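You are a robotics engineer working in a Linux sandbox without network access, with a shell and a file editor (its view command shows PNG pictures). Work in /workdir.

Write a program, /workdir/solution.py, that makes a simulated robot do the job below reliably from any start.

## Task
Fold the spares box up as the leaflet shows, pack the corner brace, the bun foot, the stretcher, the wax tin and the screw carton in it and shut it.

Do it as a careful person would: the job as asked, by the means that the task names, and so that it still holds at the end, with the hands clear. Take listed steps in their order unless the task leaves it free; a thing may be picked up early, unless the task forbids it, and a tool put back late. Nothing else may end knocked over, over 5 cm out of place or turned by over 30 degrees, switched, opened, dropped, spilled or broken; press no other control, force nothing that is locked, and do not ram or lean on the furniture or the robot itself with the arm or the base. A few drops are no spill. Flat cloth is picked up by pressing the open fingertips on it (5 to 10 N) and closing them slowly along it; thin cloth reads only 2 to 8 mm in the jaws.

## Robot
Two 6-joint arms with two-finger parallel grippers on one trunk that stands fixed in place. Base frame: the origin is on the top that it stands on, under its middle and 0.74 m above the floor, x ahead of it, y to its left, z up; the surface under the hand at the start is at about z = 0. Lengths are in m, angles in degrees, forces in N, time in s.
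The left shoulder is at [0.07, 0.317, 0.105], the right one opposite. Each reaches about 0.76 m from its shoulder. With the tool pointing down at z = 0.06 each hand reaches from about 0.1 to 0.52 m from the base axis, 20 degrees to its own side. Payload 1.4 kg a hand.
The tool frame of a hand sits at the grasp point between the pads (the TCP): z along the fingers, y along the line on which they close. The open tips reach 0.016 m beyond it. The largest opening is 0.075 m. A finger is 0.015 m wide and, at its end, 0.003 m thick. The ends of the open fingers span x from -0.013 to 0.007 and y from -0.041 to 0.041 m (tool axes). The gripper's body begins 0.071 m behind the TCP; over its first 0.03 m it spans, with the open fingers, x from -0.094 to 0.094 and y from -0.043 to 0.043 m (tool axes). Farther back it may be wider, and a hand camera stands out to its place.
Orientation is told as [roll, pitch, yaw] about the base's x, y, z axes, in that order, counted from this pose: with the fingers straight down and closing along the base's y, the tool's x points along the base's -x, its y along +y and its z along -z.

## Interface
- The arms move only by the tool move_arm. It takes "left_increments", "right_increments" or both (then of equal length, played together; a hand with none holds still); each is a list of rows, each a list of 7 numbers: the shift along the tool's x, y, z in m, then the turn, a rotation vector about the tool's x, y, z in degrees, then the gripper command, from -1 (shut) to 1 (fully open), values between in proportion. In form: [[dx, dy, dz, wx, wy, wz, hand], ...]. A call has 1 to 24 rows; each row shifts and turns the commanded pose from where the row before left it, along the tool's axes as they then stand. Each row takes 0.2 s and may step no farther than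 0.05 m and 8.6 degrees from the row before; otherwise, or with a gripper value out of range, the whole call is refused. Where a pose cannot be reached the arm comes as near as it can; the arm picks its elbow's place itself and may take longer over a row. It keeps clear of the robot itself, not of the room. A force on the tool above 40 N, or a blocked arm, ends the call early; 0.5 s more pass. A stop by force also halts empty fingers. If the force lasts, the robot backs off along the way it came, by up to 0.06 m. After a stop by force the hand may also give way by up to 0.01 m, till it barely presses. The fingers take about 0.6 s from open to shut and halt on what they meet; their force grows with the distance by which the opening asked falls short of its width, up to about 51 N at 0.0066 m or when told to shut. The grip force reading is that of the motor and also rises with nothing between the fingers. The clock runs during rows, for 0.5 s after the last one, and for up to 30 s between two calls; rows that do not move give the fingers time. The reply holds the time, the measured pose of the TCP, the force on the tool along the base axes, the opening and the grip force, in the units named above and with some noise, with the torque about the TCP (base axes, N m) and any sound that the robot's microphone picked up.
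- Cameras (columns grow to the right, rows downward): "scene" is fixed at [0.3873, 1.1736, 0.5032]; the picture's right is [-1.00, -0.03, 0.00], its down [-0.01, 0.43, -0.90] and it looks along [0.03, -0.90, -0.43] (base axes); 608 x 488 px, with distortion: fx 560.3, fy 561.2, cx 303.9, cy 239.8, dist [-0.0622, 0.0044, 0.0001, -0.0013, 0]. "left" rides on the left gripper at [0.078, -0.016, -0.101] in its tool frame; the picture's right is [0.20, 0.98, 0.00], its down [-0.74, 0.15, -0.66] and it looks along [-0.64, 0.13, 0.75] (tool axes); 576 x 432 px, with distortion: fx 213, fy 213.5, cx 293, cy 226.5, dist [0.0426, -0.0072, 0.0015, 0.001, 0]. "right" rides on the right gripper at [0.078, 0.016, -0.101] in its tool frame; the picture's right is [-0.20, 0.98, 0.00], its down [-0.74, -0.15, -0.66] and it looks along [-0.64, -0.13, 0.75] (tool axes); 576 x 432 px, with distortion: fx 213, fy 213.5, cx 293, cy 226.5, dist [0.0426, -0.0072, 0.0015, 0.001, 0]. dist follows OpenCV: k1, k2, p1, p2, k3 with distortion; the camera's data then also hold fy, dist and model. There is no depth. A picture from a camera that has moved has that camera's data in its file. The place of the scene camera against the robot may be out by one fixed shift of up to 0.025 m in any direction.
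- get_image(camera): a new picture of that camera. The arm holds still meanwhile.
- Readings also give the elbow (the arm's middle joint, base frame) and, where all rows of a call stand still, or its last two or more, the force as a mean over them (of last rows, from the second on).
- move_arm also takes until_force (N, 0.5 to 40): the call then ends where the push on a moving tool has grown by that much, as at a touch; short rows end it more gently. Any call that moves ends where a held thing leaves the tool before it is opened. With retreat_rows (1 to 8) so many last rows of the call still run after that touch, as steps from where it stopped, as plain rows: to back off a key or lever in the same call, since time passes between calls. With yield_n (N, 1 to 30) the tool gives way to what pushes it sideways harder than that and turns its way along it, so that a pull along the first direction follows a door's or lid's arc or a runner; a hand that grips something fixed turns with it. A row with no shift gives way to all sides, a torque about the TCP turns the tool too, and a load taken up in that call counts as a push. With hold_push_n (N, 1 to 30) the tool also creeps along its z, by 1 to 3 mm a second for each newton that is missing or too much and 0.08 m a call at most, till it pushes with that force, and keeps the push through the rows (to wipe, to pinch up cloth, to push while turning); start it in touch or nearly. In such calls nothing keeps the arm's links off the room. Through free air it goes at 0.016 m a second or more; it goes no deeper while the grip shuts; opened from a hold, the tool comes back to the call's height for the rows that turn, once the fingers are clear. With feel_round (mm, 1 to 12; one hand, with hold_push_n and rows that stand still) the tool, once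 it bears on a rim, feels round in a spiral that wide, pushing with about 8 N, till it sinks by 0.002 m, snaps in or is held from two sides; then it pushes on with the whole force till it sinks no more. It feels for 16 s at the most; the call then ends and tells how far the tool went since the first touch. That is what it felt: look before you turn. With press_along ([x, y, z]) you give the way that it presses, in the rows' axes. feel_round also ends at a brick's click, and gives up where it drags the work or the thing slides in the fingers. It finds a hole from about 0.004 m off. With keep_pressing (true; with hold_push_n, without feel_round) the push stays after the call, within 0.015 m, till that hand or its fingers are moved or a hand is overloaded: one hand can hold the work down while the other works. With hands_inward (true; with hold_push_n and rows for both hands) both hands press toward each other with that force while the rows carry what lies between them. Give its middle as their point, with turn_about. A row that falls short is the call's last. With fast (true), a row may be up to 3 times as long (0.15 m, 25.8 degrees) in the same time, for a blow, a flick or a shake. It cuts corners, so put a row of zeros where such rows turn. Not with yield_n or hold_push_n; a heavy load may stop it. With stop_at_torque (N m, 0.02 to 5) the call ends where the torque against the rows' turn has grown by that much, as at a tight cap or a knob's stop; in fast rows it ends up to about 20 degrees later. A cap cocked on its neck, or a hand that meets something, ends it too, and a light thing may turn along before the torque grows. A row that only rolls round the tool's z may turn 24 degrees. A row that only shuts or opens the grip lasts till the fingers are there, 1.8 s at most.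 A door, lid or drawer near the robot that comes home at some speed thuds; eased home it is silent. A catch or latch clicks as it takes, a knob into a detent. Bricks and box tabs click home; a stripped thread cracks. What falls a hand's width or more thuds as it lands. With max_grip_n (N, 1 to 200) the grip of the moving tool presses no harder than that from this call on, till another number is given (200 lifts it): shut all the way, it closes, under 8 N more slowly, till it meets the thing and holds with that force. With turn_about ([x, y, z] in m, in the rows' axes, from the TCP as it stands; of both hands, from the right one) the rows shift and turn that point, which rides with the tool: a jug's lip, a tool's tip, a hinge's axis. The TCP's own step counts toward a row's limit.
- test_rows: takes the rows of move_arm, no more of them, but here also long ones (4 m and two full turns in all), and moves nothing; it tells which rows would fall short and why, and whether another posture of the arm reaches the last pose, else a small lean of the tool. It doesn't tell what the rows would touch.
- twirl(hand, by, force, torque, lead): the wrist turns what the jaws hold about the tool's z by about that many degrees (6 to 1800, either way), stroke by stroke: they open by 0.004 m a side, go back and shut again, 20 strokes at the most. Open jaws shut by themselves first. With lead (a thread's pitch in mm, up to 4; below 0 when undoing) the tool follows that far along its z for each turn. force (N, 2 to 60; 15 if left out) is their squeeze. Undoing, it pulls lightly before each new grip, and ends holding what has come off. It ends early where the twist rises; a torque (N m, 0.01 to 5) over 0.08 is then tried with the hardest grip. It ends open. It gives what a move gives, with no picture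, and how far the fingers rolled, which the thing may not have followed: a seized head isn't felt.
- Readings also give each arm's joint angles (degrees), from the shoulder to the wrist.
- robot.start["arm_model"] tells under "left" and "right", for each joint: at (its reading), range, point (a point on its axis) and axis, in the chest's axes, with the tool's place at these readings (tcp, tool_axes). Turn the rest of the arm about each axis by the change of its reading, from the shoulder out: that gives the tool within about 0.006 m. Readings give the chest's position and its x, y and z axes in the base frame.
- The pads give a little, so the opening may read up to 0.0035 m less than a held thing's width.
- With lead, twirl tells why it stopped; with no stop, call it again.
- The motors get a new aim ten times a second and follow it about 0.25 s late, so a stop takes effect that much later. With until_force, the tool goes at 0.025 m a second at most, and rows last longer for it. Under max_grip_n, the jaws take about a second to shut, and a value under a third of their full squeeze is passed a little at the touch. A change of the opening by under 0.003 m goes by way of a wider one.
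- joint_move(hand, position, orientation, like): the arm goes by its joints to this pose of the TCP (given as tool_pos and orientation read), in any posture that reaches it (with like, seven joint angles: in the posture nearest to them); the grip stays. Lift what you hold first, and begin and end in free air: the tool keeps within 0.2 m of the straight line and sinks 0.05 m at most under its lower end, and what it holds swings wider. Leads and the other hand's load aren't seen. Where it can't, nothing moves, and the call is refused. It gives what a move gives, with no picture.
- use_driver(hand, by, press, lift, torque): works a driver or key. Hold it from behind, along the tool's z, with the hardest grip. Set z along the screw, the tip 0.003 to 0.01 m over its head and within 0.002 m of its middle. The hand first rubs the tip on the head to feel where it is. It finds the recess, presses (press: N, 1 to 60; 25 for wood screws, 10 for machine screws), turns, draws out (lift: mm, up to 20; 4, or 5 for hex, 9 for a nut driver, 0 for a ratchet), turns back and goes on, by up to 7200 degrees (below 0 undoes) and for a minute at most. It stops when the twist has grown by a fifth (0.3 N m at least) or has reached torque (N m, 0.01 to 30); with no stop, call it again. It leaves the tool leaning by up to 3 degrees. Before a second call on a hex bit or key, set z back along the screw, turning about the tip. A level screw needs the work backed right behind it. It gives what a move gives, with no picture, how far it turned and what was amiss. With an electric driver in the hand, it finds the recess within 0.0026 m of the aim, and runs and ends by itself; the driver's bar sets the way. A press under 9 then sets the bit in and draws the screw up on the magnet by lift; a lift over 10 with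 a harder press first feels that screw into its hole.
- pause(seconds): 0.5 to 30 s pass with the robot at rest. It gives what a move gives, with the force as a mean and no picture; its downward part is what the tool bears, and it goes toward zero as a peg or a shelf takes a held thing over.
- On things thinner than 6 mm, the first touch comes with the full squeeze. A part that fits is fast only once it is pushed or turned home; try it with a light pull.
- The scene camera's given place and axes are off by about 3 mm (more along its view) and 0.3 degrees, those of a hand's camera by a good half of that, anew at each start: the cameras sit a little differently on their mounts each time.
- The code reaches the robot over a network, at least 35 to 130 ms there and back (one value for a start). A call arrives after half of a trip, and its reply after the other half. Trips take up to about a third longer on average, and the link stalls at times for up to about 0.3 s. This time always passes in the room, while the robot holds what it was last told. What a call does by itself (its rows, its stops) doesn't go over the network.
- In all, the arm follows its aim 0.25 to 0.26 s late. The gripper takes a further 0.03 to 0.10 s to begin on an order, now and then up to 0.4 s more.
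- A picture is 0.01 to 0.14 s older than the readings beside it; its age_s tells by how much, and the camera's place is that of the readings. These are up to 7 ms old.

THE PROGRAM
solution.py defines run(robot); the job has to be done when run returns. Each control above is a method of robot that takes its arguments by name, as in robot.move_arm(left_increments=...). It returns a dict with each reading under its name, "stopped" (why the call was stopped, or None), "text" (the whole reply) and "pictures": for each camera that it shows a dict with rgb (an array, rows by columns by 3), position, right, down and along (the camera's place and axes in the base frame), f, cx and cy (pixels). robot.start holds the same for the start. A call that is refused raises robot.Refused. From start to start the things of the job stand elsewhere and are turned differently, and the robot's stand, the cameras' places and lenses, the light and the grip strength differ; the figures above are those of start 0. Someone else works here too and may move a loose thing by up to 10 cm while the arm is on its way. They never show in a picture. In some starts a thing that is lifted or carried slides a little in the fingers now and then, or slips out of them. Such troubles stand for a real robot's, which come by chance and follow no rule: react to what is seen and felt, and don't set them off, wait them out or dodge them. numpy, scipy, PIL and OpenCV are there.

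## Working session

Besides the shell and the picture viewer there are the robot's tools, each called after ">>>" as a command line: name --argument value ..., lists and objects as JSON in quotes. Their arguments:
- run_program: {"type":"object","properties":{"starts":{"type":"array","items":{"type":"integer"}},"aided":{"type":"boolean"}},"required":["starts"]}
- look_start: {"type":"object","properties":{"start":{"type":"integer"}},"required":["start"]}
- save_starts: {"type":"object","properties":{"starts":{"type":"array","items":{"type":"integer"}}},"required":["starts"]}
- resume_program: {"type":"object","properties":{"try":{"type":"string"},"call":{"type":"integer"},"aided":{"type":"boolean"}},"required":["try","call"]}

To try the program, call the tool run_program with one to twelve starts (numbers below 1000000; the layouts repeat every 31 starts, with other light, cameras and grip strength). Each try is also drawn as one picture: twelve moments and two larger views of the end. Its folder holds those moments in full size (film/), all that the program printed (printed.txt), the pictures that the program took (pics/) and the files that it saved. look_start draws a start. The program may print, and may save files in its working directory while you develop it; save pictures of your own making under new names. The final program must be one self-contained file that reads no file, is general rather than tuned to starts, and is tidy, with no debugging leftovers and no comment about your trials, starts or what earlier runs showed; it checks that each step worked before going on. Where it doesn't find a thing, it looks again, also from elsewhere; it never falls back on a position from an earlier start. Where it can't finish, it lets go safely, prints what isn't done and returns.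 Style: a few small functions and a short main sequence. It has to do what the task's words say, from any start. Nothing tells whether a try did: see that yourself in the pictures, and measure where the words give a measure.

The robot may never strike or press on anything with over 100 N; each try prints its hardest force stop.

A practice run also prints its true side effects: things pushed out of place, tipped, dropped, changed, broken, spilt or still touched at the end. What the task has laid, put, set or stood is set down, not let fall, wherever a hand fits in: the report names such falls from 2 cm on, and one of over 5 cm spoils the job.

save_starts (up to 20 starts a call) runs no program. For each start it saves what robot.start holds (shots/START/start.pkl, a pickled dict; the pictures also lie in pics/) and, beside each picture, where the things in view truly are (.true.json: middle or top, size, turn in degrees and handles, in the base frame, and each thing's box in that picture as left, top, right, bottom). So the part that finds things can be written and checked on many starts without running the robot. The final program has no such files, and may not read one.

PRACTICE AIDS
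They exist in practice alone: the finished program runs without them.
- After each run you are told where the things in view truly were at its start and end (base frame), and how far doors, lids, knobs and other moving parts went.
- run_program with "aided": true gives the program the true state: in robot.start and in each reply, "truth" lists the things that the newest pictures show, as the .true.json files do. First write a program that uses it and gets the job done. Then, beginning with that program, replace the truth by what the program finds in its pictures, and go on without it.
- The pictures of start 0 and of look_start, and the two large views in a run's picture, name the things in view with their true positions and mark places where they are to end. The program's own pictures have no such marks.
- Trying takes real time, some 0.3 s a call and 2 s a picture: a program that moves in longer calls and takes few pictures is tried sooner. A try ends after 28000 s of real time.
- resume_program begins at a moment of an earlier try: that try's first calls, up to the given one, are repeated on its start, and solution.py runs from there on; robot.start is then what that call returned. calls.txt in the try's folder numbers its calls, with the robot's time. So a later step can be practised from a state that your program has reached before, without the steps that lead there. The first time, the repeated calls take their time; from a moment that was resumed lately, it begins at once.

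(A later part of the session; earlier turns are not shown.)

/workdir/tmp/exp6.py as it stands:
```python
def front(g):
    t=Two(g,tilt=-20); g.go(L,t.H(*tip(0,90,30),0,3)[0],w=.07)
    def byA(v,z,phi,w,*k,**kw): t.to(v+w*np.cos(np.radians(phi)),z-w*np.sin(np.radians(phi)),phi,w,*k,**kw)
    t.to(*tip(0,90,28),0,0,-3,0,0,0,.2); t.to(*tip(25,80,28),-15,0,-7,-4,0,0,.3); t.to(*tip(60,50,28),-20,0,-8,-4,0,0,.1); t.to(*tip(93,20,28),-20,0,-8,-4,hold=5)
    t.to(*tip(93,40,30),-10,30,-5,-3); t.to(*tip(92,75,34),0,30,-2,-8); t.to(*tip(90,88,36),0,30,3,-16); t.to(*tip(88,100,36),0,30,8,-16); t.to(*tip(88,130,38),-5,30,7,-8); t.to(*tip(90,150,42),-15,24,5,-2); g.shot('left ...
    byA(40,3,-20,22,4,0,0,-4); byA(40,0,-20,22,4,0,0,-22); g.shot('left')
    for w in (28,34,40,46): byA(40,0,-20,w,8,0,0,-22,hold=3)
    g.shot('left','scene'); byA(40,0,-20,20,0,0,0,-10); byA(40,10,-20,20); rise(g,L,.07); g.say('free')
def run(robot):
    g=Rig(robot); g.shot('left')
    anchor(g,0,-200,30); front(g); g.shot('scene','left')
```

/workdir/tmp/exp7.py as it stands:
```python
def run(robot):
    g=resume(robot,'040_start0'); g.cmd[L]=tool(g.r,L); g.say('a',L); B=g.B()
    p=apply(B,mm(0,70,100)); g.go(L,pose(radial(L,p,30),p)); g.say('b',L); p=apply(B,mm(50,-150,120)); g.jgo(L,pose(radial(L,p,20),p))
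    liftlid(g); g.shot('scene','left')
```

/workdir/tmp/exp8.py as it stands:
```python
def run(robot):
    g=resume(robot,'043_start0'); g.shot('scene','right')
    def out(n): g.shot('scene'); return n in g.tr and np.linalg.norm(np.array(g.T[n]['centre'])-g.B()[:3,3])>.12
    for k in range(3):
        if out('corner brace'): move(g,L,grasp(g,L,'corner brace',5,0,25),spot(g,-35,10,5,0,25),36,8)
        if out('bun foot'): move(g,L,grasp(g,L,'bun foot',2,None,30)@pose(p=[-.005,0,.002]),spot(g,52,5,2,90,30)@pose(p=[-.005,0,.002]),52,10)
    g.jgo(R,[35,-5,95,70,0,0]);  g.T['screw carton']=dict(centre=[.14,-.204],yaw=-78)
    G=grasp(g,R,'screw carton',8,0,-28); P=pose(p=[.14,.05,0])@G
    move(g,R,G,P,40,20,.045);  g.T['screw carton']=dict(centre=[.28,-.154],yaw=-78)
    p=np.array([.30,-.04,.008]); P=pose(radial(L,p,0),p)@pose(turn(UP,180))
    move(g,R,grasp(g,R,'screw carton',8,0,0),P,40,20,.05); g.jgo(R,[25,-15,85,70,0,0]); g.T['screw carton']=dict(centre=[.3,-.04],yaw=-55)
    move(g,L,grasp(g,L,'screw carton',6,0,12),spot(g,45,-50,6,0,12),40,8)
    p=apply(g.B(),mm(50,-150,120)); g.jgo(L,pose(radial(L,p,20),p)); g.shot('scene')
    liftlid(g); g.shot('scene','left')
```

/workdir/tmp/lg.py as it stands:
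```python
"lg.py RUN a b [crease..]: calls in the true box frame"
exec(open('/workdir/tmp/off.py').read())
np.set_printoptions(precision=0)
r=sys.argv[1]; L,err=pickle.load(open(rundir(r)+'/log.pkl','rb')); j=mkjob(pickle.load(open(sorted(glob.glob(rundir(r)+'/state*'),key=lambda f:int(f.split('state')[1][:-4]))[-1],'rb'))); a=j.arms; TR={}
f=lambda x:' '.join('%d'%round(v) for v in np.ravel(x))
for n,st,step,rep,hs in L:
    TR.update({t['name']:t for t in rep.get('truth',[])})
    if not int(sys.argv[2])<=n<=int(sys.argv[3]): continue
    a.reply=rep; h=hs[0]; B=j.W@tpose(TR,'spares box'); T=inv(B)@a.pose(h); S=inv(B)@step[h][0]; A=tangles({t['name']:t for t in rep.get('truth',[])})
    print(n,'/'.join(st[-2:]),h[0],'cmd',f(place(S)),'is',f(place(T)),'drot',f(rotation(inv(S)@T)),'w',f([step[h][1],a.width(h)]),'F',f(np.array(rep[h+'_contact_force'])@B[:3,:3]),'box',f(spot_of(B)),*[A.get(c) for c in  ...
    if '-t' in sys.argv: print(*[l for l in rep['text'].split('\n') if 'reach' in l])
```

```bash
cd /workdir && python3 tmp/lg.py 77.5 246 256 'front wall' 'wall top' 'inner wall'; echo; python3 tmp/lg.py 77.0 335 365 'front wall' 'wall top' 'inner wall' | grep -v lever; echo;  python3 tmp/lg.py 77.7 265 290 'front wall' 'wall top' 'inner wall'| grep -v lever; grep -n "def " tmp/ops.py tmp/lib.py | cut -c1-150
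```

```text
246 lock_front l cmd -55 35 62 is -60 29 64 drot 1 1 -1 w 30 30 F 0 -5 18 box 219 209 2 94.1 5.0 71.9
247 lock_front l cmd -55 37 55 is -60 41 64 drot -2 1 -1 w 30 30 F -1 -6 22 box 219 209 2 83.7 5.1 81.8
248 lock_front l cmd -55 42 35 is -53 99 48 drot -12 0 2 w 30 31 F -3 2 4 box 219 209 2 40.8 7.6 86.3
249 lock_front l cmd -55 50 19 is -51 102 49 drot -12 0 1 w 24 24 F -2 2 4 box 219 209 2 42.6 6.6 82.7
250 lock_front l cmd -55 63 24 is -50 116 55 drot -13 -1 2 w 0 2 F -5 2 3 box 219 209 2 44.1 3.9 70.6
251 let_go l cmd -50 116 55 is -51 117 56 drot 0 0 0 w 0 2 F -1 0 2 box 219 209 2 44.2 3.9 70.3
252 let_go r cmd 36 -250 -1 is 32 -245 4 drot 0 -1 0 w 70 70 F -1 -1 1 box 219 209 2 44.1 3.9 70.3
253 let_go/set_jaws l cmd -50 116 55 is -50 118 56 drot -1 0 0 w 22 22 F -1 1 0 box 219 209 2 46.4 1.9 57.3
254 let_go l cmd -51 117 80 is -51 117 75 drot 0 0 0 w 22 22 F 0 0 0 box 219 209 2 48.7 1.5 50.5
255 let_go/set_jaws r cmd 31 -251 -1 is 27 -246 4 drot 0 -1 0 w 75 75 F 1 0 1 box 220 210 3 48.7 1.5 50.5
256 let_go r cmd 27 -246 80 is 27 -245 78 drot 0 0 0 w 75 75 F 0 0 0 box 220 210 3 48.7 1.5 50.5

335 lock_front/erect l cmd 29 177 75 is 29 174 70 drot 1 1 0 w 70 70 F 0 0 -1 box 210 199 0 -0.1 0.1 47.3
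336 look_at/travel l cmd 9 104 84 is 10 102 82 drot 1 0 1 w 0 0 F 0 0 1 box 210 199 0 -0.1 0.1 47.3
338 approach/travel r cmd 35 -245 70 is 35 -246 71 drot 0 0 0 w 70 70 F 0 0 0 box 210 199 0 -0.1 0.1 47.3
340 lock_front/pin r cmd 31 -246 12 is 31 -245 13 drot 0 0 0 w 70 70 F 0 0 1 box 210 199 0 -0.1 0.1 47.3
341 lock_front/pin r cmd 31 -246 0 is 34 -250 -1 drot 0 1 -1 w 70 70 F 0 -1 23 box 210 199 0 -0.1 0.1 47.3
342 approach/travel l cmd -57 149 80 is -56 149 83 drot 0 0 0 w 70 70 F 1 1 0 box 210 199 0 -0.1 0.1 47.2
344 lock_front l cmd -56 153 30 is -56 152 33 drot 0 0 0 w 70 70 F 0 -1 0 box 210 199 0 -0.1 0.1 47.2
345 lock_front l cmd -56 73 85 is -56 120 70 drot 1 0 0 w 0 2 F 0 9 2 box 211 198 0 15.0 9.0 80.9
346 lock_front l cmd -56 73 85 is -55 66 87 drot 1 0 0 w 0 2 F 1 5 7 box 210 199 0 91.5 -2.1 21.7
347 lock_front l cmd -55 48 79 is -60 29 72 drot 4 1 -1 w 30 30 F -2 0 0 box 210 199 0 88.7 5.8 67.1
348 lock_front l cmd -55 35 68 is -60 21 68 drot 2 1 -1 w 30 30 F 0 -1 8 box 210 199 0 95.3 6.0 68.1
349 lock_front l cmd -55 34 62 is -61 22 64 drot 2 1 -1 w 30 29 F 0 -5 17 box 210 199 0 95.3 6.0 72.1
350 lock_front l cmd -55 36 55 is -60 25 62 drot 1 1 -1 w 30 29 F -1 -8 22 box 210 199 0 94.2 6.1 76.9
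351 lock_front l cmd -55 40 35 is -60 27 56 drot 1 0 -2 w 30 29 F -3 -12 24 box 210 199 0 91.9 6.1 81.4
352 lock_front l cmd -55 48 19 is -47 101 51 drot -13 -2 1 w 24 25 F 0 3 4 box 210 199 0 49.7 5.4 71.8
353 lock_front l cmd -55 61 24 is -46 112 56 drot -13 -2 2 w 0 2 F -4 1 3 box 210 199 0 51.9 3.1 63.4
354 let_go l cmd -46 112 56 is -48 113 58 drot 0 0 0 w 0 2 F 1 1 0 box 210 199 0 52.0 3.1 63.0
355 let_go r cmd 34 -250 -1 is 30 -245 5 drot 0 -2 0 w 70 70 F 1 -2 3 box 210 199 0 52.0 3.1 63.0
356 let_go/set_jaws l cmd -46 112 56 is -47 113 57 drot 0 0 0 w 22 22 F 0 0 0 box 210 199 0 52.1 1.5 52.5
357 let_go l cmd -47 113 80 is -48 112 78 drot 0 0 0 w 22 22 F 0 1 -1 box 210 199 0 52.9 1.5 48.2
358 let_go/set_jaws r cmd 34 -250 -1 is 30 -244 5 drot 0 -1 0 w 75 75 F 0 -1 2 box 210 199 0 52.8 1.5 48.2
359 let_go r cmd 30 -245 80 is 31 -244 76 drot 0 1 0 w 75 75 F 1 -1 -1 box 210 199 0 52.8 1.5 48.2
360 park/travel r cmd 280 -343 290 is 281 -340 288 drot 0 0 -1 w 0 0 F 0 1 1 box 210 199 0 52.8 1.5 48.2
361 look_at/travel l cmd -44 102 114 is -34 108 114 drot -2 -2 -1 w 0 2 F -1 0 -1 box 213 39 -22 56.9 -0.1 37.9
363 let_go l cmd -35 108 114 is -34 108 115 drot 0 0 0 w 0 2 F 0 0 -1 box 214 38 -22 56.7 -0.1 37.8
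364 let_go r cmd 324 -62 288 is 324 -62 288 drot 0 0 0 w 0 0 F 0 0 0 box 214 38 -22 56.7 -0.1 37.8
365 look_at/travel l cmd -38 16 114 is -33 56 129 drot -10 0 -3 w 0 3 F -4 8 0 box 203 -48 -54 99.1 -2.3 5.6

265 lock_front/erect l cmd 25 176 75 is 26 176 75 drot 0 1 0 w 70 70 F -2 -1 -1 box 227 207 4 -0.1 0.0 48.0
266 look_at/travel l cmd 6 106 86 is 9 106 85 drot 0 0 0 w 0 0 F 0 0 0 box 227 207 4 -0.1 0.0 48.0
268 approach/travel r cmd 31 -245 70 is 35 -247 69 drot 0 0 0 w 70 70 F 1 1 0 box 227 207 4 -0.1 0.0 48.0
270 lock_front/pin r cmd 29 -246 12 is 32 -245 14 drot 0 0 0 w 70 70 F 0 -2 1 box 227 207 4 -0.1 0.0 48.0
271 lock_front/pin r cmd 29 -246 0 is 32 -250 -1 drot 0 1 0 w 70 70 F 1 2 23 box 227 207 4 -0.1 0.0 48.0
272 approach/travel l cmd -56 151 80 is -55 151 82 drot 0 0 0 w 70 70 F 0 0 0 box 227 207 4 -0.1 0.0 48.0
274 lock_front l cmd -55 153 30 is -53 154 33 drot -1 0 0 w 70 70 F 1 2 1 box 227 207 4 -0.1 0.0 48.0
275 lock_front l cmd -55 74 85 is -53 122 68 drot 1 0 0 w 0 2 F 3 9 2 box 227 206 4 14.6 8.6 82.1
276 lock_front l cmd -55 74 85 is -53 67 87 drot 1 0 0 w 0 2 F -1 4 8 box 227 206 4 91.9 -2.1 21.4
277 lock_front l cmd -55 49 79 is -58 33 72 drot 3 2 0 w 30 30 F 0 0 1 box 227 206 4 90.8 4.9 63.9
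278 lock_front l cmd -55 36 68 is -59 28 69 drot 1 1 -1 w 30 30 F 0 0 8 box 227 206 4 93.5 5.2 67.3
279 lock_front l cmd -55 35 62 is -59 29 64 drot 1 2 -1 w 30 30 F 0 -5 15 box 227 206 4 93.5 5.2 73.6
280 lock_front l cmd -55 37 55 is -59 43 62 drot -3 2 0 w 30 29 F -1 -8 18 box 227 206 4 81.0 6.2 86.0
281 lock_front l cmd -55 41 35 is -58 44 58 drot -2 1 0 w 30 29 F -2 -10 21 box 227 206 4 80.7 6.3 90.5
282 lock_front l cmd -55 49 19 is -53 62 53 drot -5 0 1 w 24 27 F -4 -12 19 box 227 206 4 78.1 8.7 92.3
283 lock_front l cmd -55 62 24 is -48 116 56 drot -14 -1 1 w 0 4 F -3 2 4 box 227 207 4 28.3 5.3 88.4
284 let_go l cmd -48 116 56 is -50 118 60 drot -1 0 1 w 0 2 F -1 0 2 box 227 207 4 30.1 5.3 84.2
285 let_go r cmd 32 -250 -1 is 30 -243 5 drot 0 -2 0 w 70 70 F 1 0 4 box 227 207 4 30.1 5.3 84.2
286 let_go/set_jaws l cmd -48 116 56 is -48 118 60 drot -1 1 1 w 22 22 F 0 -1 0 box 227 207 4 44.4 1.7 60.5
287 let_go l cmd -49 118 80 is -49 118 77 drot 0 1 0 w 22 22 F 0 0 -1 box 227 207 4 46.7 1.5 53.7
288 let_go/set_jaws r cmd 32 -250 -1 is 30 -243 5 drot 0 -2 0 w 75 75 F 0 0 0 box 227 207 4 46.7 1.5 53.7
289 let_go r cmd 30 -243 80 is 29 -243 75 drot 0 0 0 w 75 75 F 0 0 0 box 227 207 4 46.7 1.5 53.7
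290 park/travel r cmd 241 -364 287 is 242 -363 287 drot 0 0 -1 w 0 0 F 0 0 -1 box 227 207 4 46.7 1.5 53.7
tmp/ops.py:2:def load(h,T,F,at=(0,0,0)):
tmp/ops.py:7:  def __init__(s,g,h,name,sgn,tilt=0,FA=21):
tmp/ops.py:11:  def P(s,dA,zA,phi,w,FA=0,FB=0,Fu=0):
tmp/ops.py:17:  def G(s,th,r=25,B=None): return (s.B if B is None else B)@pose(turn(s.al,th)@s.S,s.c+mm(0,0,1.5)+turn(s.al,th)@UP*r/1000)
tmp/ops.py:18:  def rep(s,t):
tmp/ops.py:22:  def FB(s):
tmp/ops.py:26:  def erect(s,d=10,roll=36,passes=7,last=36):
tmp/ops.py:38:  def sweep(s,d,p0,p1,w0,w1,FA,hold=0):
tmp/ops.py:41:  def over(s,th,p1=35):
tmp/ops.py:46:  def leave(s):
tmp/ops.py:48:  def carry(s,B1):
tmp/ops.py:56:def panel(B,A,n):
tmp/ops.py:60:def angles(g): return {n[11:]:t['now'] for n,t in g.T.items() if 'now' in t}
tmp/ops.py:61:def radial(h,p,pitch,roll=0):
tmp/ops.py:63:def anchor(g,u,v,pitch=25,F=25):
tmp/ops.py:66:def rise(g,h,dz,**k):
tmp/ops.py:68:def ear(g,n,flip=1,start=0,to=135,tilt=0,r=34,z=28,pre=0):
tmp/ops.py:70:    def G(th,side=88,up=0):
tmp/ops.py:76:def wrench(h,T,F,M=(0,0,0),at=(0,0,0)):
tmp/ops.py:79:def front(g,tilt=-15):
tmp/ops.py:81:    def H(v,z,roll,w,Fv,Fz,M,side):
tmp/ops.py:84:    def tip(a,t,r): t1=np.interp(t,[0,135,180],[0,12,70]); return apply(panel(np.eye(4),{'front wall':a,'wall top':t1,'inner wall':t-t1}
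tmp/ops.py:85:    def seq(*K,n=7):
tmp/ops.py:95:  def __init__(s,g,h=L,u=0,tilt=-15):
tmp/ops.py:97:  def H(s,v,z,phi,w,Bv=0,Bz=0,Av=0,Az=0,M=0,sq=0):
tmp/ops.py:102:  def to(s,*k,n=7,hold=0):
tmp/ops.py:107:def tip(a,t,r): t1=np.interp(t,[0,135,180],[0,12,70]); return apply(panel(np.eye(4),{'front wall':a,'wall top':t1,'inner wall':t-t1},'i
tmp/ops.py:108:def wall(a,r): return apply(panel(np.eye(4),{'front wall':a},'front wall'),mm(0,84.2+r,0))[1:]*1000
tmp/ops.py:109:def resume(robot,name):
tmp/ops.py:114:def byA(t,v,z,phi,w,*k,**kw): t.to(v+w*np.cos(np.radians(phi)),z-w*np.sin(np.radians(phi)),phi,w,*k,**kw)
tmp/ops.py:116:  def __init__(s,g,h=L): s.g,s.h=g,h; s.B=g.B(); s.last=None; s.c=mm(-94,30,-89)
tmp/ops.py:117:  def H(s,u,v,z,phi,tilt,Fv=0,Fz=0,P=0):
tmp/ops.py:122:  def to(s,*k,n=7,hold=0):
tmp/ops.py:127:def carryf(g,B1,approach=True):
tmp/ops.py:132:def parkR(g):
tmp/ops.py:134:def lidf(B,bw,lid): return panel(B,{'back wall':bw,'lid':lid},'lid')
tmp/ops.py:135:def liftlid(g,rel=-32,to=68,a=100):
tmp/ops.py:140:def grasp(g,h,n,z,ax=None,pitch=0):
tmp/ops.py:144:def upby(T,dz): return pose(p=[0,0,dz])@T
tmp/ops.py:145:def move(g,h,G,P,w,wo,hi=.085):
tmp/ops.py:148:def spot(g,u,v,z,az,pitch): return g.B()@pose(axes([0,0,-1],-dirn(az,0))@turn([0,1,0],-pitch),mm(u,v,z+3.5))
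tmp/ops.py:149:def pusher(g,v,z,pitch,u=20,roll=90,B=None):
tmp/ops.py:151:def onlid(bw,lid,a): return apply(lidf(np.eye(4),bw,lid),mm(0,-135-a,-3))[1:]*1000
tmp/ops.py:152:def holdfront(g):
tmp/ops.py:155:def backwall(g):
tmp/ops.py:161:def push(g,B,*K,u=0):
tmp/ops.py:163:def lower(g,B,v,z,pitch,w,u=0,F=(0,0)):
tmp/ops.py:166:def earsin(g,lean=22):
tmp/ops.py:170:def scoop(g,to=75):
tmp/ops.py:175:def winglift(g,a=62,to=42):
tmp/ops.py:180:def scoop(g,to=78):
tmp/ops.py:185:def packone(g,n,G,P,w,wo):
tmp/ops.py:190:def tips(A,Bt,d,cam):
tmp/ops.py:192:def corner(B,s,lid,a,ui,uo,h,pitch,bw=90,hi=-2):
tmp/ops.py:194:def qof(h,T): return joints_for(h,T@inv(TIP))
tmp/ops.py:195:def biased(h,T,b): return chain(h,qof(h,T)+b)[0]@TIP
tmp/ops.py:196:def fingers(g,h,F):
tmp/ops.py:198:def holdfront(g,u=-72,tilt=-42):
tmp/ops.py:201:def wingsin(g,a=120):
tmp/ops.py:212:def press(h,T,*FP):
tmp/ops.py:214:def RW_(B,lid,ui,uo,Fd,Fu,a=115):
tmp/ops.py:217:def LW_(B,lid,u,Fu,h=33,a=110):
tmp/ops.py:219:def wingsin(g,B):
tmp/ops.py:225:def RW_(B,lid,ui,uo,Fd,Fu,a=95):
tmp/ops.py:228:def wingsin(g,B):
tmp/ops.py:234:def RT(B,lid,ui,ai,hi,uo,ao,ho,Fd=0,Fu=0,Fv=0,pitch=64):
tmp/ops.py:237:def keys(K,n=7): return [k for a,b in zip(K,K[1:]) for k in np.linspace(a,b,n+1)[1:]]
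tmp/ops.py:238:def wingsin(g,B):
tmp/ops.py:245:def flatten(s,th,r=26,FA=15,hold=15):
tmp/ops.py:247:    def at(t,FB=0,FA=FA):
tmp/ops.py:255:def ear(g,n,flip=1,start=0,to=135,tilt=0,r=34,z=32,pre=0):
tmp/ops.py:257:    def G(th,side=89,up=0):
tmp/ops.py:263:def flatten(s,th,r=27,FA=13,hold=15):
tmp/ops.py:265:    def at(t,FB=0,FA=FA):
tmp/ops.py:274:def flatten(s,th,d=37,top=33,FA=13,hold=15):
tmp/ops.py:276:    def at(t,FB=0,FA=FA):
tmp/lib.py:5:def tool(r,h): return pose(Rot.from_euler('xyz',r[h+'_orientation'],degrees=True).as_matrix()@DOWN, r[h+'_tool_pos'])
tmp/lib.py:6:def flat(x,y,a): return pose(turn(UP,a),[x,y,0])
tmp/lib.py:8:def between(A,B,t): return pose(A[:3,:3]@Rot.from_rotvec(Rot.from_matrix(A[:3,:3].T@B[:3,:3]).as_rotvec()*t).as_matrix(),A[:3,3]+(B[:3,3]
tmp/lib.py:9:def gap(A,B): return np.linalg.norm(A[:3,3]-B[:3,3]),np.degrees(Rot.from_matrix(A[:3,:3].T@B[:3,:3]).magnitude())
tmp/lib.py:12:    def __init__(s,robot):
tmp/lib.py:15:    def note(s,r):
tmp/lib.py:17:    def B(s):
tmp/lib.py:19:    def true(s,h,T): return chain(h,joints_for(h,T)+OFF[h])[0]@TIP
tmp/lib.py:20:    def read(s,h,T): return chain(h,joints_for(h,T@inv(TIP))-OFF[h])[0]
tmp/lib.py:21:    def at(s,h): return s.true(h,tool(s.r,h))
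tmp/lib.py:22:    def aim(s,h): return s.true(h,s.cmd[h])
tmp/lib.py:23:    def send(s,paths,tries=8,**k):
tmp/lib.py:48:    def line(s,h,Ts,w=None,step=0.02,ang=6):
tmp/lib.py:54:    def go(s,h,*Ts,w=None,step=0.02,**k): s.send({h:s.line(h,Ts,w,step)},**k)
tmp/lib.py:55:    def jgo(s,h,T,w=None):
tmp/lib.py:59:    def shot(s,*cs):
tmp/lib.py:61:    def wait(s,t): s.r=s.robot.pause(seconds=t); s.note(s.r)
tmp/lib.py:62:    def say(s,tag,*hs):
tmp/lib.py:67:def mm(*p): return np.array(p,float)/1000
tmp/lib.py:68:def dirn(az,el): az,el=np.radians([az,el]); return np.array([np.cos(az)*np.cos(el),np.sin(az)*np.cos(el),-np.sin(el)])
tmp/lib.py:70:def load(h,T,F,at=(0,0,0)):
```

```bash
cd /workdir && cat tmp/off.py; grep -n -i "roll\|def " tmp/exp6.py tmp/exp7.py tmp/exp8.py | cut -c1-220 | head -50
```

```text
"offline helpers: load the program and the views of a run"
import glob,pickle,sys
exec(''.join(open(f).read() for f in sorted(glob.glob('/workdir/src/*.py'))))
np.set_printoptions(suppress=True,precision=2,linewidth=200)
TN={'left lid wing':'left wing','right lid wing':'right wing','lid flap':'flap'}
def rundir(r):
    a,_,b=str(r).partition('.'); return sorted(glob.glob(f'/workdir/runs/{int(a):03d}_start{b or "*"}'))[0]
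def mkjob(S):
    STAND.update(S.get('stand',{h:shift(*f) for h,f in FOOT.items()})); job=Job.__new__(Job); vars(job).update(S['job'])
    for k,c in(('arms',Arms),('scene',Scene),('eyes',Eyes)):
        o=c.__new__(c); vars(o).update(S[k]); setattr(job,k,o)
    job.arms.step={h:Step(*s) for h,s in job.arms.step.items()}; job.truth=S['truth']; job.fresh=S['fresh']; job.n=S['n']; job.W=S.get('W',shift())
    return job
def loadstate(r,k): return mkjob(pickle.load(open(rundir(r)+f'/state{k}.pkl','rb')))
class Canned:
    def __init__(s,c,p): s.r={'pictures':{c:p}}
    def get_image(s,camera): return s.r
def rawviews(r):
    f=open(rundir(r)+'/views.pkl','rb')
    while True:
        try: yield pickle.load(f)
        except EOFError: return
def loadviews(r,pick=lambda n,stack:True):
    out=[]
    for c,p,S,stack in rawviews(r):
        if not pick(S['n'],stack): continue
        p['rgb']=cv2.imdecode(p['rgb'],1); job=mkjob(S); job.eyes.robot=Canned(c,p); v=job.eyes.picture(job,c); v.job=job; v.rgb=p['rgb']; v.stack=stack; v.n=S['n']; v.raw=p; out.append(v)
    return out
def tpose(truth,n): t=truth[n]; return flat(*np.multiply(t['centre'][:2],1000),t['yaw']+180*(n=='spares box'))
def tangles(truth): return {TN.get(n[11:],n[11:]):t['now'] for n,t in truth.items() if 'now' in t}
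def xyh(T): return vector(T[0,3],T[1,3],heading(T))
def draw(v,pts=(),mask=True,k=1):
    im=cv2.resize(v.rgb[...,::-1].copy(),None,fx=k,fy=k,interpolation=cv2.INTER_CUBIC)
    if mask:
        cs,_=cv2.findContours(np.uint8(cv2.resize(v.shown,None,fx=k,fy=k)<.5),cv2.RETR_LIST,cv2.CHAIN_APPROX_NONE); cv2.drawContours(im,cs,-1,(255,0,255),1)
    for P,col in zip(pts,[(0,255,0),(0,0,255),(255,0,0),(0,255,255)]*5):
        for u in v.project(P)[0]: cv2.circle(im,(int(round((u[0]+.5)*k-.5)),int(round((u[1]+.5)*k-.5))),1,col,-1)
    cv2.putText(im,str(v.n),(5,18),0,.6,(0,0,255),2)
    return im
def sheet(ims,cols=3,f='/workdir/tmp/a.png',w=576):
    ims=[cv2.resize(i,(w,w*3//4),interpolation=cv2.INTER_AREA) for i in ims]; ims+=[ims[0]*0]*(-len(ims)%cols)
    cv2.imwrite(f,np.vstack([np.hstack(ims[i:i+cols]) for i in range(0,len(ims),cols)]))
BN=['f%d'%i for i in range(12)]+['rail']*6+['mot','mot','stick','cam']+['arm%d'%i for i in range(8)]
def why(job,hand,step,ign=('box','bench',*SPARES),other=None):
    q=joints(hand,step.pose); out={}
    for tag,qq in(('',q),('ff',q+give(hand,q,step.load))):
        c=balls(hand,qq,step.width); F=links(hand,qq); n=len(HAND_BALLS)
        l=3*np.minimum(qq-JOINT_RANGE[0],JOINT_RANGE[1]-qq); out[f'{tag}j{l.argmin()}']=l.min()
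        D={'col':to_segment(c[:n],*apply(STAND[hand],[0*Z,105*Z]))-65-RADII[:n],'up':to_segment(c[:n],place(F[1]),place(F[2]))-52-RADII[:n],'mast':to_mast(as_read(hand,c))-RADII-6}
        if not tag:
            D['env']=job.scene.distance(c,ign)-RADII; D['tab']=c[:,2]-RADII+1000*(np.arange(len(c))<12)
            if other is not None: D['oth']=(norm(c[:,None]-other,axis=-1)-RADII[:,None]-RADII).min(1)-12
        for k,d in D.items(): out[tag+k+':'+BN[d.argmin()]]=d.min()
        if not step.load.any(): break
    return ' '.join(f'{k}={v:.0f}' for k,v in sorted(out.items(),key=lambda kv:kv[1])[:2] if v<20)
tmp/exp6.py:1:def front(g):
tmp/exp6.py:3:    def byA(v,z,phi,w,*k,**kw): t.to(v+w*np.cos(np.radians(phi)),z-w*np.sin(np.radians(phi)),phi,w,*k,**kw)
tmp/exp6.py:9:def run(robot):
tmp/exp7.py:1:def run(robot):
tmp/exp8.py:1:def run(robot):
tmp/exp8.py:3:    def out(n): g.shot('scene'); return n in g.tr and np.linalg.norm(np.array(g.T[n]['centre'])-g.B()[:3,3])>.12
```

```bash
cd /workdir && cat tmp/exp6.py; sed -n 76,126p tmp/ops.py; ls runs | tr '\n' ' '; grep -l "lock\|click" runs/0[12]*/printed.txt | head
```

```text
def front(g):
    t=Two(g,tilt=-20); g.go(L,t.H(*tip(0,90,30),0,3)[0],w=.07)
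    def byA(v,z,phi,w,*k,**kw): t.to(v+w*np.cos(np.radians(phi)),z-w*np.sin(np.radians(phi)),phi,w,*k,**kw)
    t.to(*tip(0,90,28),0,0,-3,0,0,0,.2); t.to(*tip(25,80,28),-15,0,-7,-4,0,0,.3); t.to(*tip(60,50,28),-20,0,-8,-4,0,0,.1); t.to(*tip(93,20,28),-20,0,-8,-4,hold=5)
    t.to(*tip(93,40,30),-10,30,-5,-3); t.to(*tip(92,75,34),0,30,-2,-8); t.to(*tip(90,88,36),0,30,3,-16); t.to(*tip(88,100,36),0,30,8,-16); t.to(*tip(88,130,38),-5,30,7,-8); t.to(*tip(90,150,42),-15,24,5,-2); g.shot('left')
    byA(40,3,-20,22,4,0,0,-4); byA(40,0,-20,22,4,0,0,-22); g.shot('left')
    for w in (28,34,40,46): byA(40,0,-20,w,8,0,0,-22,hold=3)
    g.shot('left','scene'); byA(40,0,-20,20,0,0,0,-10); byA(40,10,-20,20); rise(g,L,.07); g.say('free')
def run(robot):
    g=Rig(robot); g.shot('left')
    anchor(g,0,-200,30); front(g); g.shot('scene','left')
def wrench(h,T,F,M=(0,0,0),at=(0,0,0)):
    q=joints_for(h,T@inv(TIP)); _,p,a=chain(h,q)
    return chain(h,q+(np.cross(a,apply(T,at)-p)@np.array(F,float)+a@np.array(M,float))/KJ)[0]@TIP
def front(g,tilt=-15):
    B=g.B(); Q=B[:3,:3]; S=axes([0,0,-1],[-1,0,0])@turn([0,1,0],tilt); last=[None]
    def H(v,z,roll,w,Fv,Fz,M,side):
        Rm=Q@turn([1,0,0],roll)@S
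        return wrench(L,pose(Rm,apply(B,mm(0,v,z))-side*Rm[:,1]*w/2000),Q@[0,Fv,Fz],Q@[M,0,0],mm(0,side*w/2,0)),w/1000
    def tip(a,t,r): t1=np.interp(t,[0,135,180],[0,12,70]); return apply(panel(np.eye(4),{'front wall':a,'wall top':t1,'inner wall':t-t1},'inner wall'),mm(0,141.8+r,0))[1:]*1000
    def seq(*K,n=7):
      for k in K:
        b=(*tip(*k[:3]),*k[3:]); g.send({L:[H(*x) for x in np.linspace(last[0] or b,b,n+1)[1:]]},max_grip_n=200); g.say(str(k[:2]),L); last[0]=b
    g.go(L,H(*tip(0,90,26),0,3,0,0,0,1)[0],w=.07)
    seq((0,90,26,0,0,-3,0,.2,1),(25,80,26,15,0,-7,-4,.3,1),(60,50,26,20,0,-7,-4,.1,1),(90,25,26,20,0,-6,-3,0,1),(90,50,28,10,45,-3,-2,0,1),(90,80,32,0,45,-3,-10,0,1))
    seq((90,110,32,0,45,3,-20,0,1),(90,130,32,0,30,6,-16,0,1),(90,120,32,0,0,2,-8,0,1),(90,80,34,0,0,-3,-5,0,-1),(90,80,34,0,55,-3,-6,0,-1)); g.shot('left','scene')
    seq((90,110,34,0,45,0,-16,0,-1),(90,135,34,0,30,0,-12,0,-1),(90,160,34,0,18,0,-6,0,-1),(90,180,34,0,0,0,-3,0,-1)); g.shot('left','scene')
    seq((90,180,34,0,0,0,-15,0,-1),(90,180,34,0,0,0,0,0,-1)); g.go(L,g.aim(L),w=.04); rise(g,L,.07); g.say('free')
class Two:
  """two-finger moves in the box's v-z plane, by the outer tip"""
  def __init__(s,g,h=L,u=0,tilt=-15):
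    s.g,s.h,s.u=g,h,u; s.B=g.B(); s.S=axes([0,0,-1],[-1,0,0])@turn([0,1,0],tilt); s.last=None
  def H(s,v,z,phi,w,Bv=0,Bz=0,Av=0,Az=0,M=0,sq=0):
    Q=s.B[:3,:3]; Rm=Q@turn([1,0,0],-phi)@s.S; T=pose(Rm,apply(s.B,mm(s.u,v,z))-Rm[:,1]*w/2000)
    q=joints_for(s.h,T@inv(TIP)); _,p,a=chain(s.h,q)
    tq=np.cross(a,apply(T,mm(0,w/2,0))-p)@(Q@[0,Bv,Bz])+np.cross(a,apply(T,mm(0,-w/2,0))-p)@(Q@[0,Av,Az])+a@(Q@[M,0,0])
    return chain(s.h,q+tq/KJ)[0]@TIP,max(0,w-sq)/1000
  def to(s,*k,n=7,hold=0):
    k=np.array([*k]+[0]*(10-len(k)),float); a=k if s.last is None else s.last
    p=[s.H(*x) for x in np.linspace(a,k,n+1)[1:]]; s.g.send({s.h:p+p[-1:]*hold},max_grip_n=200); s.last=k
    g=s.g; T=inv(g.B())@g.at(s.h); w=g.r[s.h+'_width']; t=g.T['spares box']
    print(k[:4],'B',apply(T,[0,w/2,0])*1000,'A',apply(T,[0,-w/2,0])[1:]*1000,'F',s.B[:3,:3].T@g.r[s.h+'_contact_force'],f"w{w*1000:.0f} g{g.r[s.h+'_finger_force']:.0f}",t['centre'][:2],t['tilt'],' '.join(f"{SH[n[11:]]}{t['now']:.0f}" for n,t in sorted(g.tr.items()) if abs(t.get('now',0))>0.9))
def tip(a,t,r): t1=np.interp(t,[0,135,180],[0,12,70]); return apply(panel(np.eye(4),{'front wall':a,'wall top':t1,'inner wall':t-t1},'inner wall'),mm(0,141.8+r,0))[1:]*1000
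def wall(a,r): return apply(panel(np.eye(4),{'front wall':a},'front wall'),mm(0,84.2+r,0))[1:]*1000
def resume(robot,name):
    g=Rig(robot); t0=robot.start.get('time_s',g.r['time_s']); log=pickle.load(open(f'/workdir/runs/{name}/log.pkl','rb'))
    i=int(np.argmin([abs(r['time_s']-t0) for c,r in log])); g.cmd=dict(log[i][0])
    for c,r in log[:i+1]: g.note(r)
    g.note(g.r); return g
def byA(t,v,z,phi,w,*k,**kw): t.to(v+w*np.cos(np.radians(phi)),z-w*np.sin(np.radians(phi)),phi,w,*k,**kw)
class Palm:
  def __init__(s,g,h=L): s.g,s.h=g,h; s.B=g.B(); s.last=None; s.c=mm(-94,30,-89)
  def H(s,u,v,z,phi,tilt,Fv=0,Fz=0,P=0):
    Q=s.B[:3,:3]; T=s.B@pose(turn([1,0,0],-phi)@axes([0,0,-1],[-1,0,0])@turn([0,1,0],tilt),mm(u,v,z))
    q=joints_for(s.h,T@inv(TIP)); _,p,a=chain(s.h,q)
    tq=np.cross(a,T[:3,3]-p)@(Q@[0,Fv,Fz])+np.cross(a,apply(T,s.c)-p)@[0,0,-P]
    return chain(s.h,q+tq/KJ)[0]@TIP,s.w
  def to(s,*k,n=7,hold=0):
    k=np.array([*k]+[0]*(8-len(k)),float); a=k if s.last is None else s.last
    p=[s.H(*x) for x in np.linspace(a,k,n+1)[1:]]; s.g.send({s.h:p+p[-1:]*hold},max_grip_n=s.grip); s.last=k
    g=s.g; T=inv(g.B())@g.at(s.h); t=g.T['spares box']
    print(k[3:],'tip',T[:3,3]*1000,'palm',apply(T,s.c)*1000,'F',s.B[:3,:3].T@g.r[s.h+'_contact_force'],f"w{g.r[s.h+'_width']*1000:.1f} g{g.r[s.h+'_finger_force']:.0f}",t['tilt'],' '.join(f"{SH[n[11:]]}{t['now']:.0f}" for n,t in sorted(g.tr.items()) if abs(t.get('now',0))>0.9 and 'wall' in n))
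003_start0 004_start0 005_start0 005_start12 005_start24 005_start5 006_start0 006_start12 007_start0 008_start0 009_start0 010_start0 011_start0 012_start0 013_start0 014_start0 015_start0 016_start0 017_start0 018_start0 019_start0 020_start0 021_start0 022_start0 023_start0 024_start0 025_start0 026_start0 027_start0 028_start0 029_start0 030_start0 031_start0 032_start0 033_start0 034_start0 035_start0 036_start0 037_start0 038_start0 039_start0 040_start0 041_start0 042_start0 043_start0 044_start0 045_start0 046_start0 047_start0 048_start0 049_start0 050_start0 051_start0 052_start0 053_start0 054_start0 055_start0 056_start0 057_start0 058_start0 059_start0 060_start0 061_start0 062_start0 063_start0 064_start0 065_start0 066_start0 067_start0 068_start0 069_start0 070_start0 071_start0 072_start0 073_start0 074_start1 074_start3 074_start5 074_start7 075_start0 075_start5 075_start7 076_start0 077_start0 077_start5 077_start7 runs/023_start0/printed.txt
runs/028_start0/printed.txt
```

```bash
cd /workdir && grep -l "WT\|IW1[0-9][0-9]" runs/0[12]*/printed.txt; for r in 019 020 021; do echo == $r; cut -c1-200 runs/${r}_start0/printed.txt | head -22; done
```

```text
runs/024_start0/printed.txt
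runs/025_start0/printed.txt
runs/026_start0/printed.txt
runs/027_start0/printed.txt
runs/028_start0/printed.txt
runs/029_start0/printed.txt
== 019
{'left side': 77.2, 'left back ear': -1.3, 'left lid wing': 0.1, 'left front ear': -1.3, 'lid flap': 0.0, 'lid': -0.0, 'back wall': 0.0, 'front wall': 0.2}
anchor t160 r[   0.6 -168.2   -4. ] e[-33.9  88.3  88.7] F[ 0.7 -1.1 25.7] w0 [0.338, 0.294, 0.002] 140.0 0 LS77 LBE-1 RBE-1 LFE-1
Traceback (most recent call last):
  File "solution.py", line 258, in run
    ear(g,'left front ear',240); g.shot('scene'); ear(g,'right front ear',-70); g.shot('scene')
    ~~~^^^^^^^^^^^^^^^^^^^^^^^^
  File "solution.py", line 253, in ear
    g.jgo(L,pose(p=[0,0,.05])@path[0],w=0); g.go(L,*path,*[path[-1]]*12); g.say(n,L); g.go(L,*path[-1:7:-1]); rise(g,L,.055); g.say('free')
    ~~~~~^^^^^^^^^^^^^^^^^^^^^^^^^^^^^^^^^
  File "solution.py", line 165, in jgo
    n=int(np.ceil(np.degrees(np.linalg.norm(q1-q0))/5))+1
                                            ~~^~~
TypeError: unsupported operand type(s) for -: 'NoneType' and 'float'
== 020
anchor t160 r[   1.3 -167.8   -3.8] e[-33.1  88.7  88.9] F[-1.1 -1.2 25. ] w0 [0.338, 0.294, 0.002] 140.0 0 LS77 LBE-1 RBE-1 LFE-1
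left front ear t170 l[83.2 56.9 41.6] e[0.7 0.9 3.5] F[ 0.1 -0.6 -0.2] w0 [0.338, 0.294, 0.002] 140.0 0 LS77 LBE-1 RBE-1
free t174 [0.338, 0.294, 0.002] 140.0 0 LBE-1 RBE-1 LS77
right front ear t184 l[-83.3  72.8  45.2] e[-5.9 12.3  5.9] F[-0.9  1.9  0.5] w0 [0.338, 0.294, 0.002] 140.0 0 RFE7 RS111 RBE-1 LBE-1 FW-2
free t188 [0.338, 0.294, 0.002] 140.0 0 RFE9 LBE-1 RS78 RBE-1
! ['left hand out of reach, approached as far as the arm can: row 12 (row 12: t']
! ['left hand out of reach, approached as far as the arm can: row 1 (row 1: the']
right back ear t206 l[-120.   -82.5   88.3] e[-37.9 -26.2  50.2] F[-0.1  1.   0.7] w0 [0.337, 0.29, 0.002] 140.0 0 RBE-1 RS77 LBE-1
! ['left hand out of reach, approached as far as the arm can: row 7 (row 7: the']
! ['left hand out of reach, approached as far as the arm can: row 4 (row 4: joi']
free t209 [0.337, 0.29, 0.002] 140.0 0 RBE-1 RS77 LBE-1
left back ear t220 l[ 61.3 -68.8  38.4] e[-17.3  -9.4  -0.6] F[-0.8  0.4  0.4] w0 [0.337, 0.29, 0.002] 140.0 0 LBE-1 LS61 RBE-1 RS77
free t223 [0.337, 0.29, 0.002] 140.0 0 LBE-1 RBE-1 LS61 RS77
== 021
right front ear 45 tq0.07 t170 l[-77.4 107.3  35.8] e[0.3 1.9 5. ] F[-0.7  0.2  1. ] w2 [0.338, 0.295, 0.002] 140.0 0 RFE44 RS88
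right front ear 90 tq-0.01 t173 l[-67.4  84.2  35.7] e[0.4 2.8 4.5] F[-0.   1.4  0.9] w2 [0.338, 0.295, 0.002] 140.0 0 RFE90 RS89
right front ear 135 tq-0.02 t180 l[-76.8  60.9  37.3] e[0.9 3.6 6.5] F[-0.3  2.4  2.5] w2 [0.338, 0.295, 0.003] 140.0 1 RFE135 RS89
free t186 [0.338, 0.295, 0.002] 140.0 0 RFE76 RS78
left front ear 45 tq0.01 t194 l[ 73.8 109.4  33.2] e[ 1.  -1.   2.2] F[-2.  -1.4  0.3] w0 [0.338, 0.295, 0.002] 140.0 0 LID1 LS71
left front ear 90 tq-0.04 t198 l[61.  81.1 34.3] e[0.5 0.4 2.9] F[-0.4 -0.2 -1.2] w0 [0.338, 0.295, 0.002] 140.0 0 LID1 LS71
left front ear 135 tq0.02 t204 l[72.7 50.1 33.8] e[-0.1 -0.9  2.8] F[-0.5  0.4  0.3] w0 [0.338, 0.295, 0.002] 140.0 0 LID1 LS71
free t210 [0.338, 0.295, 0.002] 140.0 0 LID1 LS71
left back ear 45 tq0.06 t222 l[  74.1 -110.3   33.2] e[1.3 0.1 2.2] F[-0.6 -0.   0.8] w2 [0.338, 0.295, 0.002] 140.0 0 LBE44 LS88 RBE-1
left back ear 90 tq0.04 t225 l[ 61.4 -79.7  33.7] e[0.9 1.  2.3] F[0.4 0.6 0.4] w2 [0.338, 0.295, 0.003] 140.0 1 LBE89 LS87 RBE-1
left back ear 135 tq0.06 t232 l[ 73.8 -49.6  33.6] e[1.  1.4 2.5] F[ 1.1 -0.4 -0.6] w2 [0.338, 0.295, 0.004] 140.0 1 LBE134 LS88 BW2
free t238 [0.338, 0.295, 0.002] 140.0 0 LBE76 LS77
```

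```bash
cd /workdir && python3 tmp/lg.py 77.5 243 248 'front wall' 'wall top' 'inner wall' 'left side' 'right side' 'left front ear' 'right front ear'; python3 tmp/lg.py 77.0 346 351 'front wall' 'wall top' 'inner wall' 'left side' 'right side' 'left front ear' 'right front ear'; python3 tmp/lg.py 77.7 275 282 'front wall' 'wall top' 'inner wall' 'left side' 'right side' 'left front ear' 'right front ear'
```

```text
243 lock_front l cmd -55 74 85 is -56 68 86 drot 0 0 0 w 0 2 F 0 4 8 box 219 209 2 90.0 -1.9 23.8 None 70.4 None 90.3
244 lock_front l cmd -55 49 79 is -59 34 72 drot 3 1 0 w 30 30 F 0 0 1 box 219 209 2 89.8 4.4 64.4 None 72.6 None 96.7
245 lock_front l cmd -55 36 68 is -59 28 68 drot 1 1 -1 w 30 30 F -1 -1 6 box 219 209 2 94.0 5.0 66.5 None 73.9 None 103.9
246 lock_front l cmd -55 35 62 is -60 29 64 drot 1 1 -1 w 30 30 F 0 -5 18 box 219 209 2 94.1 5.0 71.9 None 74.9 None 105.3
247 lock_front l cmd -55 37 55 is -60 41 64 drot -2 1 -1 w 30 30 F -1 -6 22 box 219 209 2 83.7 5.1 81.8 None 75.4 None 91.6
248 lock_front l cmd -55 42 35 is -53 99 48 drot -12 0 2 w 30 31 F -3 2 4 box 219 209 2 40.8 7.6 86.3 None 73.2 77.5 77.6
346 lock_front l cmd -56 73 85 is -55 66 87 drot 1 0 0 w 0 2 F 1 5 7 box 210 199 0 91.5 -2.1 21.7 None 70.4 None 93.5
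347 lock_front l cmd -55 48 79 is -60 29 72 drot 4 1 -1 w 30 30 F -2 0 0 box 210 199 0 88.7 5.8 67.1 None 71.9 None 98.2
348 lock_front l cmd -55 35 68 is -60 21 68 drot 2 1 -1 w 30 30 F 0 -1 8 box 210 199 0 95.3 6.0 68.1 None 73.9 None 109.0
349 lock_front l cmd -55 34 62 is -61 22 64 drot 2 1 -1 w 30 29 F 0 -5 17 box 210 199 0 95.3 6.0 72.1 None 74.9 None 110.1
350 lock_front l cmd -55 36 55 is -60 25 62 drot 1 1 -1 w 30 29 F -1 -8 22 box 210 199 0 94.2 6.1 76.9 None 76.0 None 109.8
351 lock_front l cmd -55 40 35 is -60 27 56 drot 1 0 -2 w 30 29 F -3 -12 24 box 210 199 0 91.9 6.1 81.4 None 76.9 None 107.2
275 lock_front l cmd -55 74 85 is -53 122 68 drot 1 0 0 w 0 2 F 3 9 2 box 227 206 4 14.6 8.6 82.1 None 72.5 None 76.9
276 lock_front l cmd -55 74 85 is -53 67 87 drot 1 0 0 w 0 2 F -1 4 8 box 227 206 4 91.9 -2.1 21.4 None 69.8 None 94.6
277 lock_front l cmd -55 49 79 is -58 33 72 drot 3 2 0 w 30 30 F 0 0 1 box 227 206 4 90.8 4.9 63.9 None 73.0 None 98.1
278 lock_front l cmd -55 36 68 is -59 28 69 drot 1 1 -1 w 30 30 F 0 0 8 box 227 206 4 93.5 5.2 67.3 None 74.1 None 103.0
279 lock_front l cmd -55 35 62 is -59 29 64 drot 1 2 -1 w 30 30 F 0 -5 15 box 227 206 4 93.5 5.2 73.6 None 75.4 None 104.1
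280 lock_front l cmd -55 37 55 is -59 43 62 drot -3 2 0 w 30 29 F -1 -8 18 box 227 206 4 81.0 6.2 86.0 None 76.7 None 87.3
281 lock_front l cmd -55 41 35 is -58 44 58 drot -2 1 0 w 30 29 F -2 -10 21 box 227 206 4 80.7 6.3 90.5 None 78.1 None 87.1
282 lock_front l cmd -55 49 19 is -53 62 53 drot -5 0 1 w 24 27 F -4 -12 19 box 227 206 4 78.1 8.7 92.3 None 79.5 None 86.7
```

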